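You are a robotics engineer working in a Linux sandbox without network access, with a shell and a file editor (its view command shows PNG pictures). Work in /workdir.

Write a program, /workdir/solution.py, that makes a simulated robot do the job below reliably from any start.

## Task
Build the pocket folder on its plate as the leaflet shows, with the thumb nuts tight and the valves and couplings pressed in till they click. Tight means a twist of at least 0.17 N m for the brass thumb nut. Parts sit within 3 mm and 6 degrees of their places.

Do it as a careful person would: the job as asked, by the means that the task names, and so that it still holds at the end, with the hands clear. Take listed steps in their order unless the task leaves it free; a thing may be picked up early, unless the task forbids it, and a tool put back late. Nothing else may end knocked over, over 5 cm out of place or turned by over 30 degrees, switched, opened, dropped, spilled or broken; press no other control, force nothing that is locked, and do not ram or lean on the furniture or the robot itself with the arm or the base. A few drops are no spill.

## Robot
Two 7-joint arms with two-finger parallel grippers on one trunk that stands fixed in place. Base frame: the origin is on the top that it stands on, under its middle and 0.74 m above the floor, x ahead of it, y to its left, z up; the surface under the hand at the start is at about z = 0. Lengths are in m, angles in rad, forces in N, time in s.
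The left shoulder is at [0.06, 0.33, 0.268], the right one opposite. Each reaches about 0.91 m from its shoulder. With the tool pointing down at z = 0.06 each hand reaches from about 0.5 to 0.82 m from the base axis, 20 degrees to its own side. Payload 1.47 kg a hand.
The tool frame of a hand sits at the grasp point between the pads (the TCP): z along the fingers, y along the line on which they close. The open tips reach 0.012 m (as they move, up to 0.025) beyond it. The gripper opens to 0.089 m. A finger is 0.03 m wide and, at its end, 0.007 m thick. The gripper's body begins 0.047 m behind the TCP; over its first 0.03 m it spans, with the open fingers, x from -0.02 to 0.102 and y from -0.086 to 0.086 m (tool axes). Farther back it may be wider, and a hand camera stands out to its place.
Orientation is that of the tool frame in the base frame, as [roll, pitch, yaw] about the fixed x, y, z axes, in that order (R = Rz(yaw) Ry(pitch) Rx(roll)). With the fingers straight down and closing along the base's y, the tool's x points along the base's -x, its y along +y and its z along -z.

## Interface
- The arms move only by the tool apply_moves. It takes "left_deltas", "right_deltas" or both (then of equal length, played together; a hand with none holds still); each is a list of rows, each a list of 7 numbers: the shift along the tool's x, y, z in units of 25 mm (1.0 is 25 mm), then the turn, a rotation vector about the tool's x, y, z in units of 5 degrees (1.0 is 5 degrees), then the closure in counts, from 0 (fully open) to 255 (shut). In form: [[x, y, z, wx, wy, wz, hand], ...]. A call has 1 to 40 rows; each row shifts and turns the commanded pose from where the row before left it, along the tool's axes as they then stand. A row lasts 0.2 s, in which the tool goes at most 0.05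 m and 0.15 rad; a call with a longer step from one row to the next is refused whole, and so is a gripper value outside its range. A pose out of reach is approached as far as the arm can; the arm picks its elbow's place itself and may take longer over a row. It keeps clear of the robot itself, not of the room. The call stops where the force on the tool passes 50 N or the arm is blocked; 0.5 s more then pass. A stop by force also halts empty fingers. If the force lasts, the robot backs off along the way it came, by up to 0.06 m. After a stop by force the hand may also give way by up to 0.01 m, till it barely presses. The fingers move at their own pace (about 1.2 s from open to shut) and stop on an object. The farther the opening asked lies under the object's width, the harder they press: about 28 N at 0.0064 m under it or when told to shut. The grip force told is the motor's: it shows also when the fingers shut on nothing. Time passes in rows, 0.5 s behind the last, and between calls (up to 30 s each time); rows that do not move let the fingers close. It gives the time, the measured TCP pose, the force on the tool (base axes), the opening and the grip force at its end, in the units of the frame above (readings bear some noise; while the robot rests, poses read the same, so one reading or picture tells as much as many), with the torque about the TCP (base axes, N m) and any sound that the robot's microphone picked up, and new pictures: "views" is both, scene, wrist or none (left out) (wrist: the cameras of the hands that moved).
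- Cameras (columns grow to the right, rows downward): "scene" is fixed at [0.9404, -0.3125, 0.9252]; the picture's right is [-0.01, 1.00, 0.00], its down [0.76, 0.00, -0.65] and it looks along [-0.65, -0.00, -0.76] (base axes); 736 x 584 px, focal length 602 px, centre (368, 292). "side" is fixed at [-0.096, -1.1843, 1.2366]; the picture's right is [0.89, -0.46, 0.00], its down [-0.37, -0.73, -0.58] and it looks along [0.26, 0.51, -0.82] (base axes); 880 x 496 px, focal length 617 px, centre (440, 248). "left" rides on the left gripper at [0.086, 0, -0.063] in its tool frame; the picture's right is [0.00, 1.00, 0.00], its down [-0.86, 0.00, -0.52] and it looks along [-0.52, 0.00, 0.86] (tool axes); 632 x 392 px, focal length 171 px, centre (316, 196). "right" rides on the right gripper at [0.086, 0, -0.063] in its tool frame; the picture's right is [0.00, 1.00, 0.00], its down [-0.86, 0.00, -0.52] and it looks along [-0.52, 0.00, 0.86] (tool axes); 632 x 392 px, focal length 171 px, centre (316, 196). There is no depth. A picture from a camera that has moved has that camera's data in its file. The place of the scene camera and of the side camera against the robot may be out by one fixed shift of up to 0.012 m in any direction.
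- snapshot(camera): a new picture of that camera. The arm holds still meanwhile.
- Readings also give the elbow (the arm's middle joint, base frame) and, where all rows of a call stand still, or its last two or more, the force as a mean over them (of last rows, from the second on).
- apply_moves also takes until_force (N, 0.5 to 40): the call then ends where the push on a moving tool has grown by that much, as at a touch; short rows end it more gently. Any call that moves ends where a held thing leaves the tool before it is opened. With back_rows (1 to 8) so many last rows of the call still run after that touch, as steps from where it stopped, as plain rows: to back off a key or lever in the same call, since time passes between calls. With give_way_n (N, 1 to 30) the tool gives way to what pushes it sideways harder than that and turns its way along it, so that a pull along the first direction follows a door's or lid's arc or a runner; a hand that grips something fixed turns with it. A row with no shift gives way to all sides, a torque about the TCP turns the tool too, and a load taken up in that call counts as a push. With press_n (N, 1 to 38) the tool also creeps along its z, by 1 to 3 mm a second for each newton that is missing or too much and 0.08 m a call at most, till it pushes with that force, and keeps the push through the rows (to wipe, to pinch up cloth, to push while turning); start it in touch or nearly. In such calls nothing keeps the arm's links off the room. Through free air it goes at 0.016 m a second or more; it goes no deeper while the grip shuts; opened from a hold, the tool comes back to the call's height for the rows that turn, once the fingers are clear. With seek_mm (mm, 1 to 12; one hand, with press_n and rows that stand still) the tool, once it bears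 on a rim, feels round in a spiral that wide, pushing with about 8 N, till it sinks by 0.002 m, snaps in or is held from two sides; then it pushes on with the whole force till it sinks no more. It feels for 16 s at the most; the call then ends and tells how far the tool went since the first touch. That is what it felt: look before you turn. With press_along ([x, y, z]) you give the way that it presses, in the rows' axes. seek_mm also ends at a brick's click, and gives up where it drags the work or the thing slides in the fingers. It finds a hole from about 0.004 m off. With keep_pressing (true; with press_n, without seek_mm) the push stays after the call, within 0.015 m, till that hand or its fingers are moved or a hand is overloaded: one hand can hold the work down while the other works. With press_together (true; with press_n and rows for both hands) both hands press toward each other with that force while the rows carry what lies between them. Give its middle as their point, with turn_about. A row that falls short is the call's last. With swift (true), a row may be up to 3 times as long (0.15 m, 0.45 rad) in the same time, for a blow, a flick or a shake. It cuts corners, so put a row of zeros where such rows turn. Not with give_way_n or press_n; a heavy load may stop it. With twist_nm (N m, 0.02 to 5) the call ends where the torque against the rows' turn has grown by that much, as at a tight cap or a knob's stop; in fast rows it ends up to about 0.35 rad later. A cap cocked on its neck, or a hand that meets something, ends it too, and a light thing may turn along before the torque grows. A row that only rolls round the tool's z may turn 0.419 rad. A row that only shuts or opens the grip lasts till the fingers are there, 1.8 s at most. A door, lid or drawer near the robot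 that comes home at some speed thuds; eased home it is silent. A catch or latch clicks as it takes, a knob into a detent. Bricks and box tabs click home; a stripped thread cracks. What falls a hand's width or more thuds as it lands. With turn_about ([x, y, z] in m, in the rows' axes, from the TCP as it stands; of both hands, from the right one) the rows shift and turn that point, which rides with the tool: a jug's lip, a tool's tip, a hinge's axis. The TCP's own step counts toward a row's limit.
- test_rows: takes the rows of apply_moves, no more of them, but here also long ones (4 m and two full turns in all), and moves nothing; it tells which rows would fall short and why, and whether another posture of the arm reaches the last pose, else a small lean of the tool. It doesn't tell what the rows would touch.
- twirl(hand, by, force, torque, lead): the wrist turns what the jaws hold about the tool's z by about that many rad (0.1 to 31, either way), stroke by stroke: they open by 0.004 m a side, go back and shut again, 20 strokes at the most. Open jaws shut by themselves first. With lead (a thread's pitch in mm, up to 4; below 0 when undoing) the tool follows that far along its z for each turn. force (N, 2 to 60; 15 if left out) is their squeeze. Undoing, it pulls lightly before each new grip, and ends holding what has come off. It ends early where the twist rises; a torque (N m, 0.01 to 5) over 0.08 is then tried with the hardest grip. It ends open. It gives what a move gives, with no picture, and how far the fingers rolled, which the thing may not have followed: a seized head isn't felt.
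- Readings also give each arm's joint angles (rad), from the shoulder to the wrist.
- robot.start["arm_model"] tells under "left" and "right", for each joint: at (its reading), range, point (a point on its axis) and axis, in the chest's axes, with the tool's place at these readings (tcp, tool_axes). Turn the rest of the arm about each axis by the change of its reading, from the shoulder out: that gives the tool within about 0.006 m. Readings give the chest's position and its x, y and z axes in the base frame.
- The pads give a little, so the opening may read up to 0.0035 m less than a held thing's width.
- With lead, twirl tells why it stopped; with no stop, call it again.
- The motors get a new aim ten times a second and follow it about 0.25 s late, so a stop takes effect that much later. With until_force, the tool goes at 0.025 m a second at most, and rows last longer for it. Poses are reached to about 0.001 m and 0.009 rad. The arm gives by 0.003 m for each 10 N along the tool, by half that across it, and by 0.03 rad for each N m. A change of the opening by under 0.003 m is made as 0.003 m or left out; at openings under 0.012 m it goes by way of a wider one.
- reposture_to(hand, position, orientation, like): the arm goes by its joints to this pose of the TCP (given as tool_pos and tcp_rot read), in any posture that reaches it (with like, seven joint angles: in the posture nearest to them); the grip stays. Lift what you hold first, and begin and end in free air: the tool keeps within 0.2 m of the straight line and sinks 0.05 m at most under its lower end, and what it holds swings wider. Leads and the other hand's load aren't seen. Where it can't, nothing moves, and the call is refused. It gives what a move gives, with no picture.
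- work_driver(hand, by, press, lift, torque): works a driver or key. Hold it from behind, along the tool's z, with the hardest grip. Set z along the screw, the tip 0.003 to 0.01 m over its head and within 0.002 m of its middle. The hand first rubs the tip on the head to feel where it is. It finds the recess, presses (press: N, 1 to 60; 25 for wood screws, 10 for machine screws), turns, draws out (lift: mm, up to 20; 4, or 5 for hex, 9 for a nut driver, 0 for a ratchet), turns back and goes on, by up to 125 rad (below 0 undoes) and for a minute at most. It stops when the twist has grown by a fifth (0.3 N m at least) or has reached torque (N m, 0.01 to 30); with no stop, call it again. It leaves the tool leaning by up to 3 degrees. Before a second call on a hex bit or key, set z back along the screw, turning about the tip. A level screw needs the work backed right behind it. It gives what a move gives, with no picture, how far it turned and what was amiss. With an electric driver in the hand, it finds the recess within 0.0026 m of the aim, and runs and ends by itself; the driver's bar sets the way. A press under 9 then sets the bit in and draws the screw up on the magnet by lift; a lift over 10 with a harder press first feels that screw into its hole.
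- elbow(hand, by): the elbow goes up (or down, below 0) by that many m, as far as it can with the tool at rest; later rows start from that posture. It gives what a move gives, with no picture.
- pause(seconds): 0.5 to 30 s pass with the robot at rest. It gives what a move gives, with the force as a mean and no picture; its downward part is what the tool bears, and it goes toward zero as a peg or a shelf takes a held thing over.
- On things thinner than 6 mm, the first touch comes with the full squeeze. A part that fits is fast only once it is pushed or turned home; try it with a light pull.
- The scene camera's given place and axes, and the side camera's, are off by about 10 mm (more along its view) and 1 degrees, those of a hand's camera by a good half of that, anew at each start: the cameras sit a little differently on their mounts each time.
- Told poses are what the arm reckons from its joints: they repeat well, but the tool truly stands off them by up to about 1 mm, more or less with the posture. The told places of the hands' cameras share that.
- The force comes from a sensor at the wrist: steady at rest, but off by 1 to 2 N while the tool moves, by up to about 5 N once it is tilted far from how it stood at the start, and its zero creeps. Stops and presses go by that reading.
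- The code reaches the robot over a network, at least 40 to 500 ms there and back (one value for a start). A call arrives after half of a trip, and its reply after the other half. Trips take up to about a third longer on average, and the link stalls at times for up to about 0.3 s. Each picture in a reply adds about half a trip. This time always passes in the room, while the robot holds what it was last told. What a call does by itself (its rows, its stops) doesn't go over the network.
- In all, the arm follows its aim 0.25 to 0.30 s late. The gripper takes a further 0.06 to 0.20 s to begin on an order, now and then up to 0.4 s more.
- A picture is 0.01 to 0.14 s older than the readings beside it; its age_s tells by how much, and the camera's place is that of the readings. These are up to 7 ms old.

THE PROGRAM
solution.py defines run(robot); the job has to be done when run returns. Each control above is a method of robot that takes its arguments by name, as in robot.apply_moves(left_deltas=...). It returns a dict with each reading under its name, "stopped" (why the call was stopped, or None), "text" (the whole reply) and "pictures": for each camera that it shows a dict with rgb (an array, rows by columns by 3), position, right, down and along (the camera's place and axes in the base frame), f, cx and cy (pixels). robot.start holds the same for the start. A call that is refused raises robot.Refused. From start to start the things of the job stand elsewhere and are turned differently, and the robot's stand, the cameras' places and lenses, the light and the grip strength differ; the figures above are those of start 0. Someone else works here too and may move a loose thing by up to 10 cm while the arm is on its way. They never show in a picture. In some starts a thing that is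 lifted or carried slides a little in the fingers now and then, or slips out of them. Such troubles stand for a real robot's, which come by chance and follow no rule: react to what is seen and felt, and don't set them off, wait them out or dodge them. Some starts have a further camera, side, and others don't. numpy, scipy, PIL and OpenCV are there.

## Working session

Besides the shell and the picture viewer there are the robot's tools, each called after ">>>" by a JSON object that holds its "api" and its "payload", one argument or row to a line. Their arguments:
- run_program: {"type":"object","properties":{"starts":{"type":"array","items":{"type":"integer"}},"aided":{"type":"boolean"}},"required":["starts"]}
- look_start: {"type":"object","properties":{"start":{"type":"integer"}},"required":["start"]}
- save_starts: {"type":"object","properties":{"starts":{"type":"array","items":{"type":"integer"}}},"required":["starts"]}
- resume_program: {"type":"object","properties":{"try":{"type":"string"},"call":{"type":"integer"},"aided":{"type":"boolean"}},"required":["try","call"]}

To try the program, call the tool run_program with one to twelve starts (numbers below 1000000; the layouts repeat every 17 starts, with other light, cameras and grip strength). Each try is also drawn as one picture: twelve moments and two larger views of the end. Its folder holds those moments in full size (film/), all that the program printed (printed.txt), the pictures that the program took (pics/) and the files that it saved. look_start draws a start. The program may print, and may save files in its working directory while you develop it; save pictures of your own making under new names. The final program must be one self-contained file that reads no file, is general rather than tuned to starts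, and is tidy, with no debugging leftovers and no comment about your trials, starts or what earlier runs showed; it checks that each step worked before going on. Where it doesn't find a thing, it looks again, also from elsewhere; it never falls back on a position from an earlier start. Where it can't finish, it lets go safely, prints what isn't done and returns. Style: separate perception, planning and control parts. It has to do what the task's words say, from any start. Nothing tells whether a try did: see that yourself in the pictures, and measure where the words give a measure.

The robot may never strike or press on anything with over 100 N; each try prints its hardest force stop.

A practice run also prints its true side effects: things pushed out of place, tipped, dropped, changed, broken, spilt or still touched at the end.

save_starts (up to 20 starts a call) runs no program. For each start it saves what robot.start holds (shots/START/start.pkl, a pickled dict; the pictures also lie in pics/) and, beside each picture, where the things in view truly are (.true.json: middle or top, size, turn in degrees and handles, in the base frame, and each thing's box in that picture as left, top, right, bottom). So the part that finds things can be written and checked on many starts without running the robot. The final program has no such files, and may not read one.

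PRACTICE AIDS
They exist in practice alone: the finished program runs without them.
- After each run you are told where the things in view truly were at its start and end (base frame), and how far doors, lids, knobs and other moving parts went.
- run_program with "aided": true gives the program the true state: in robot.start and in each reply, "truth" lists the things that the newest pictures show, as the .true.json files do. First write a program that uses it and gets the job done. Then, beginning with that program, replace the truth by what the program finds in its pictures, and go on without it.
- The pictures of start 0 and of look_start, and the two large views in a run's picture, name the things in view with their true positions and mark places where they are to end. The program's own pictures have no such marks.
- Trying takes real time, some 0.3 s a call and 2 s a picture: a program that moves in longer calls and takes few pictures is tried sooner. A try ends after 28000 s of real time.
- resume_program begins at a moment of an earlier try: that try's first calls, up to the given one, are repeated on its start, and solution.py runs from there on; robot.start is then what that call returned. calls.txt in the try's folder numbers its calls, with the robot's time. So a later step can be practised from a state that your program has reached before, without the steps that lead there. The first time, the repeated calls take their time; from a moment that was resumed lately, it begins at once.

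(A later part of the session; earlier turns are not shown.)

View /tmp/feet.png

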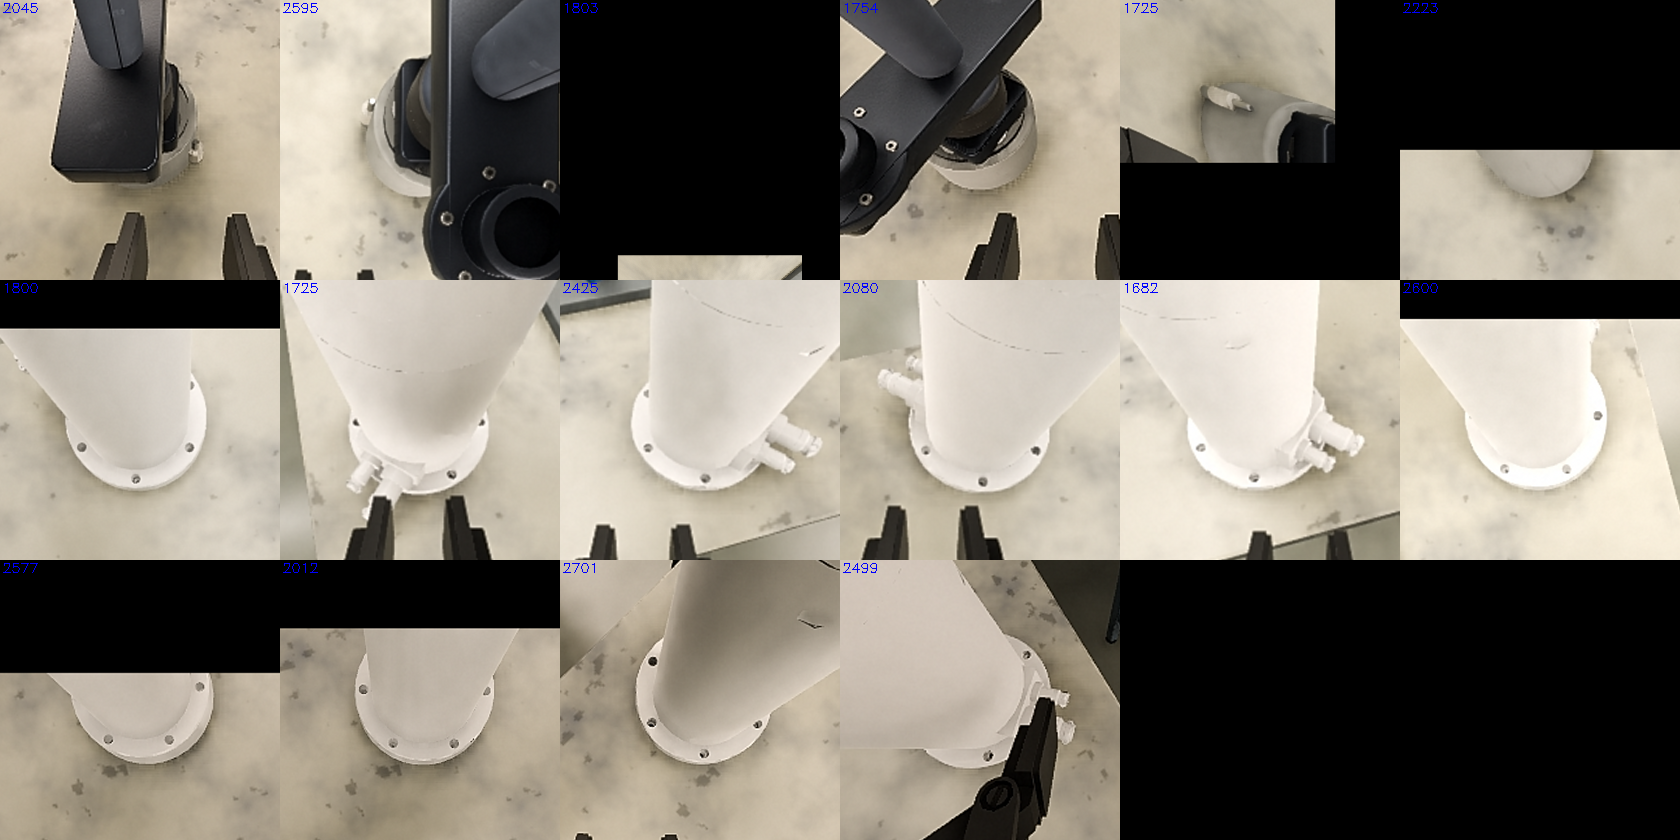

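```bash
cd /workdir && cmp solution.py runs/054_start226/solution.py && echo "same as last run"; grep -n -i -E "\bopen\(|pickle|imwrite|imread|truth|exec\(|/workdir|start [0-9]|trial" solution.py; wc -l solution.py; grep -c "slipped out" runs/054_start2{17,18,19,20,21,22,23,24,25,26}/printed.txt; grep -l "In doubt" runs/054_*/printed.txt
```

```text
same as last run
3354 solution.py
runs/054_start217/printed.txt:0
runs/054_start218/printed.txt:0
runs/054_start219/printed.txt:0
runs/054_start220/printed.txt:2
runs/054_start221/printed.txt:2
runs/054_start222/printed.txt:4
runs/054_start223/printed.txt:8
runs/054_start224/printed.txt:0
runs/054_start225/printed.txt:0
runs/054_start226/printed.txt:4
```

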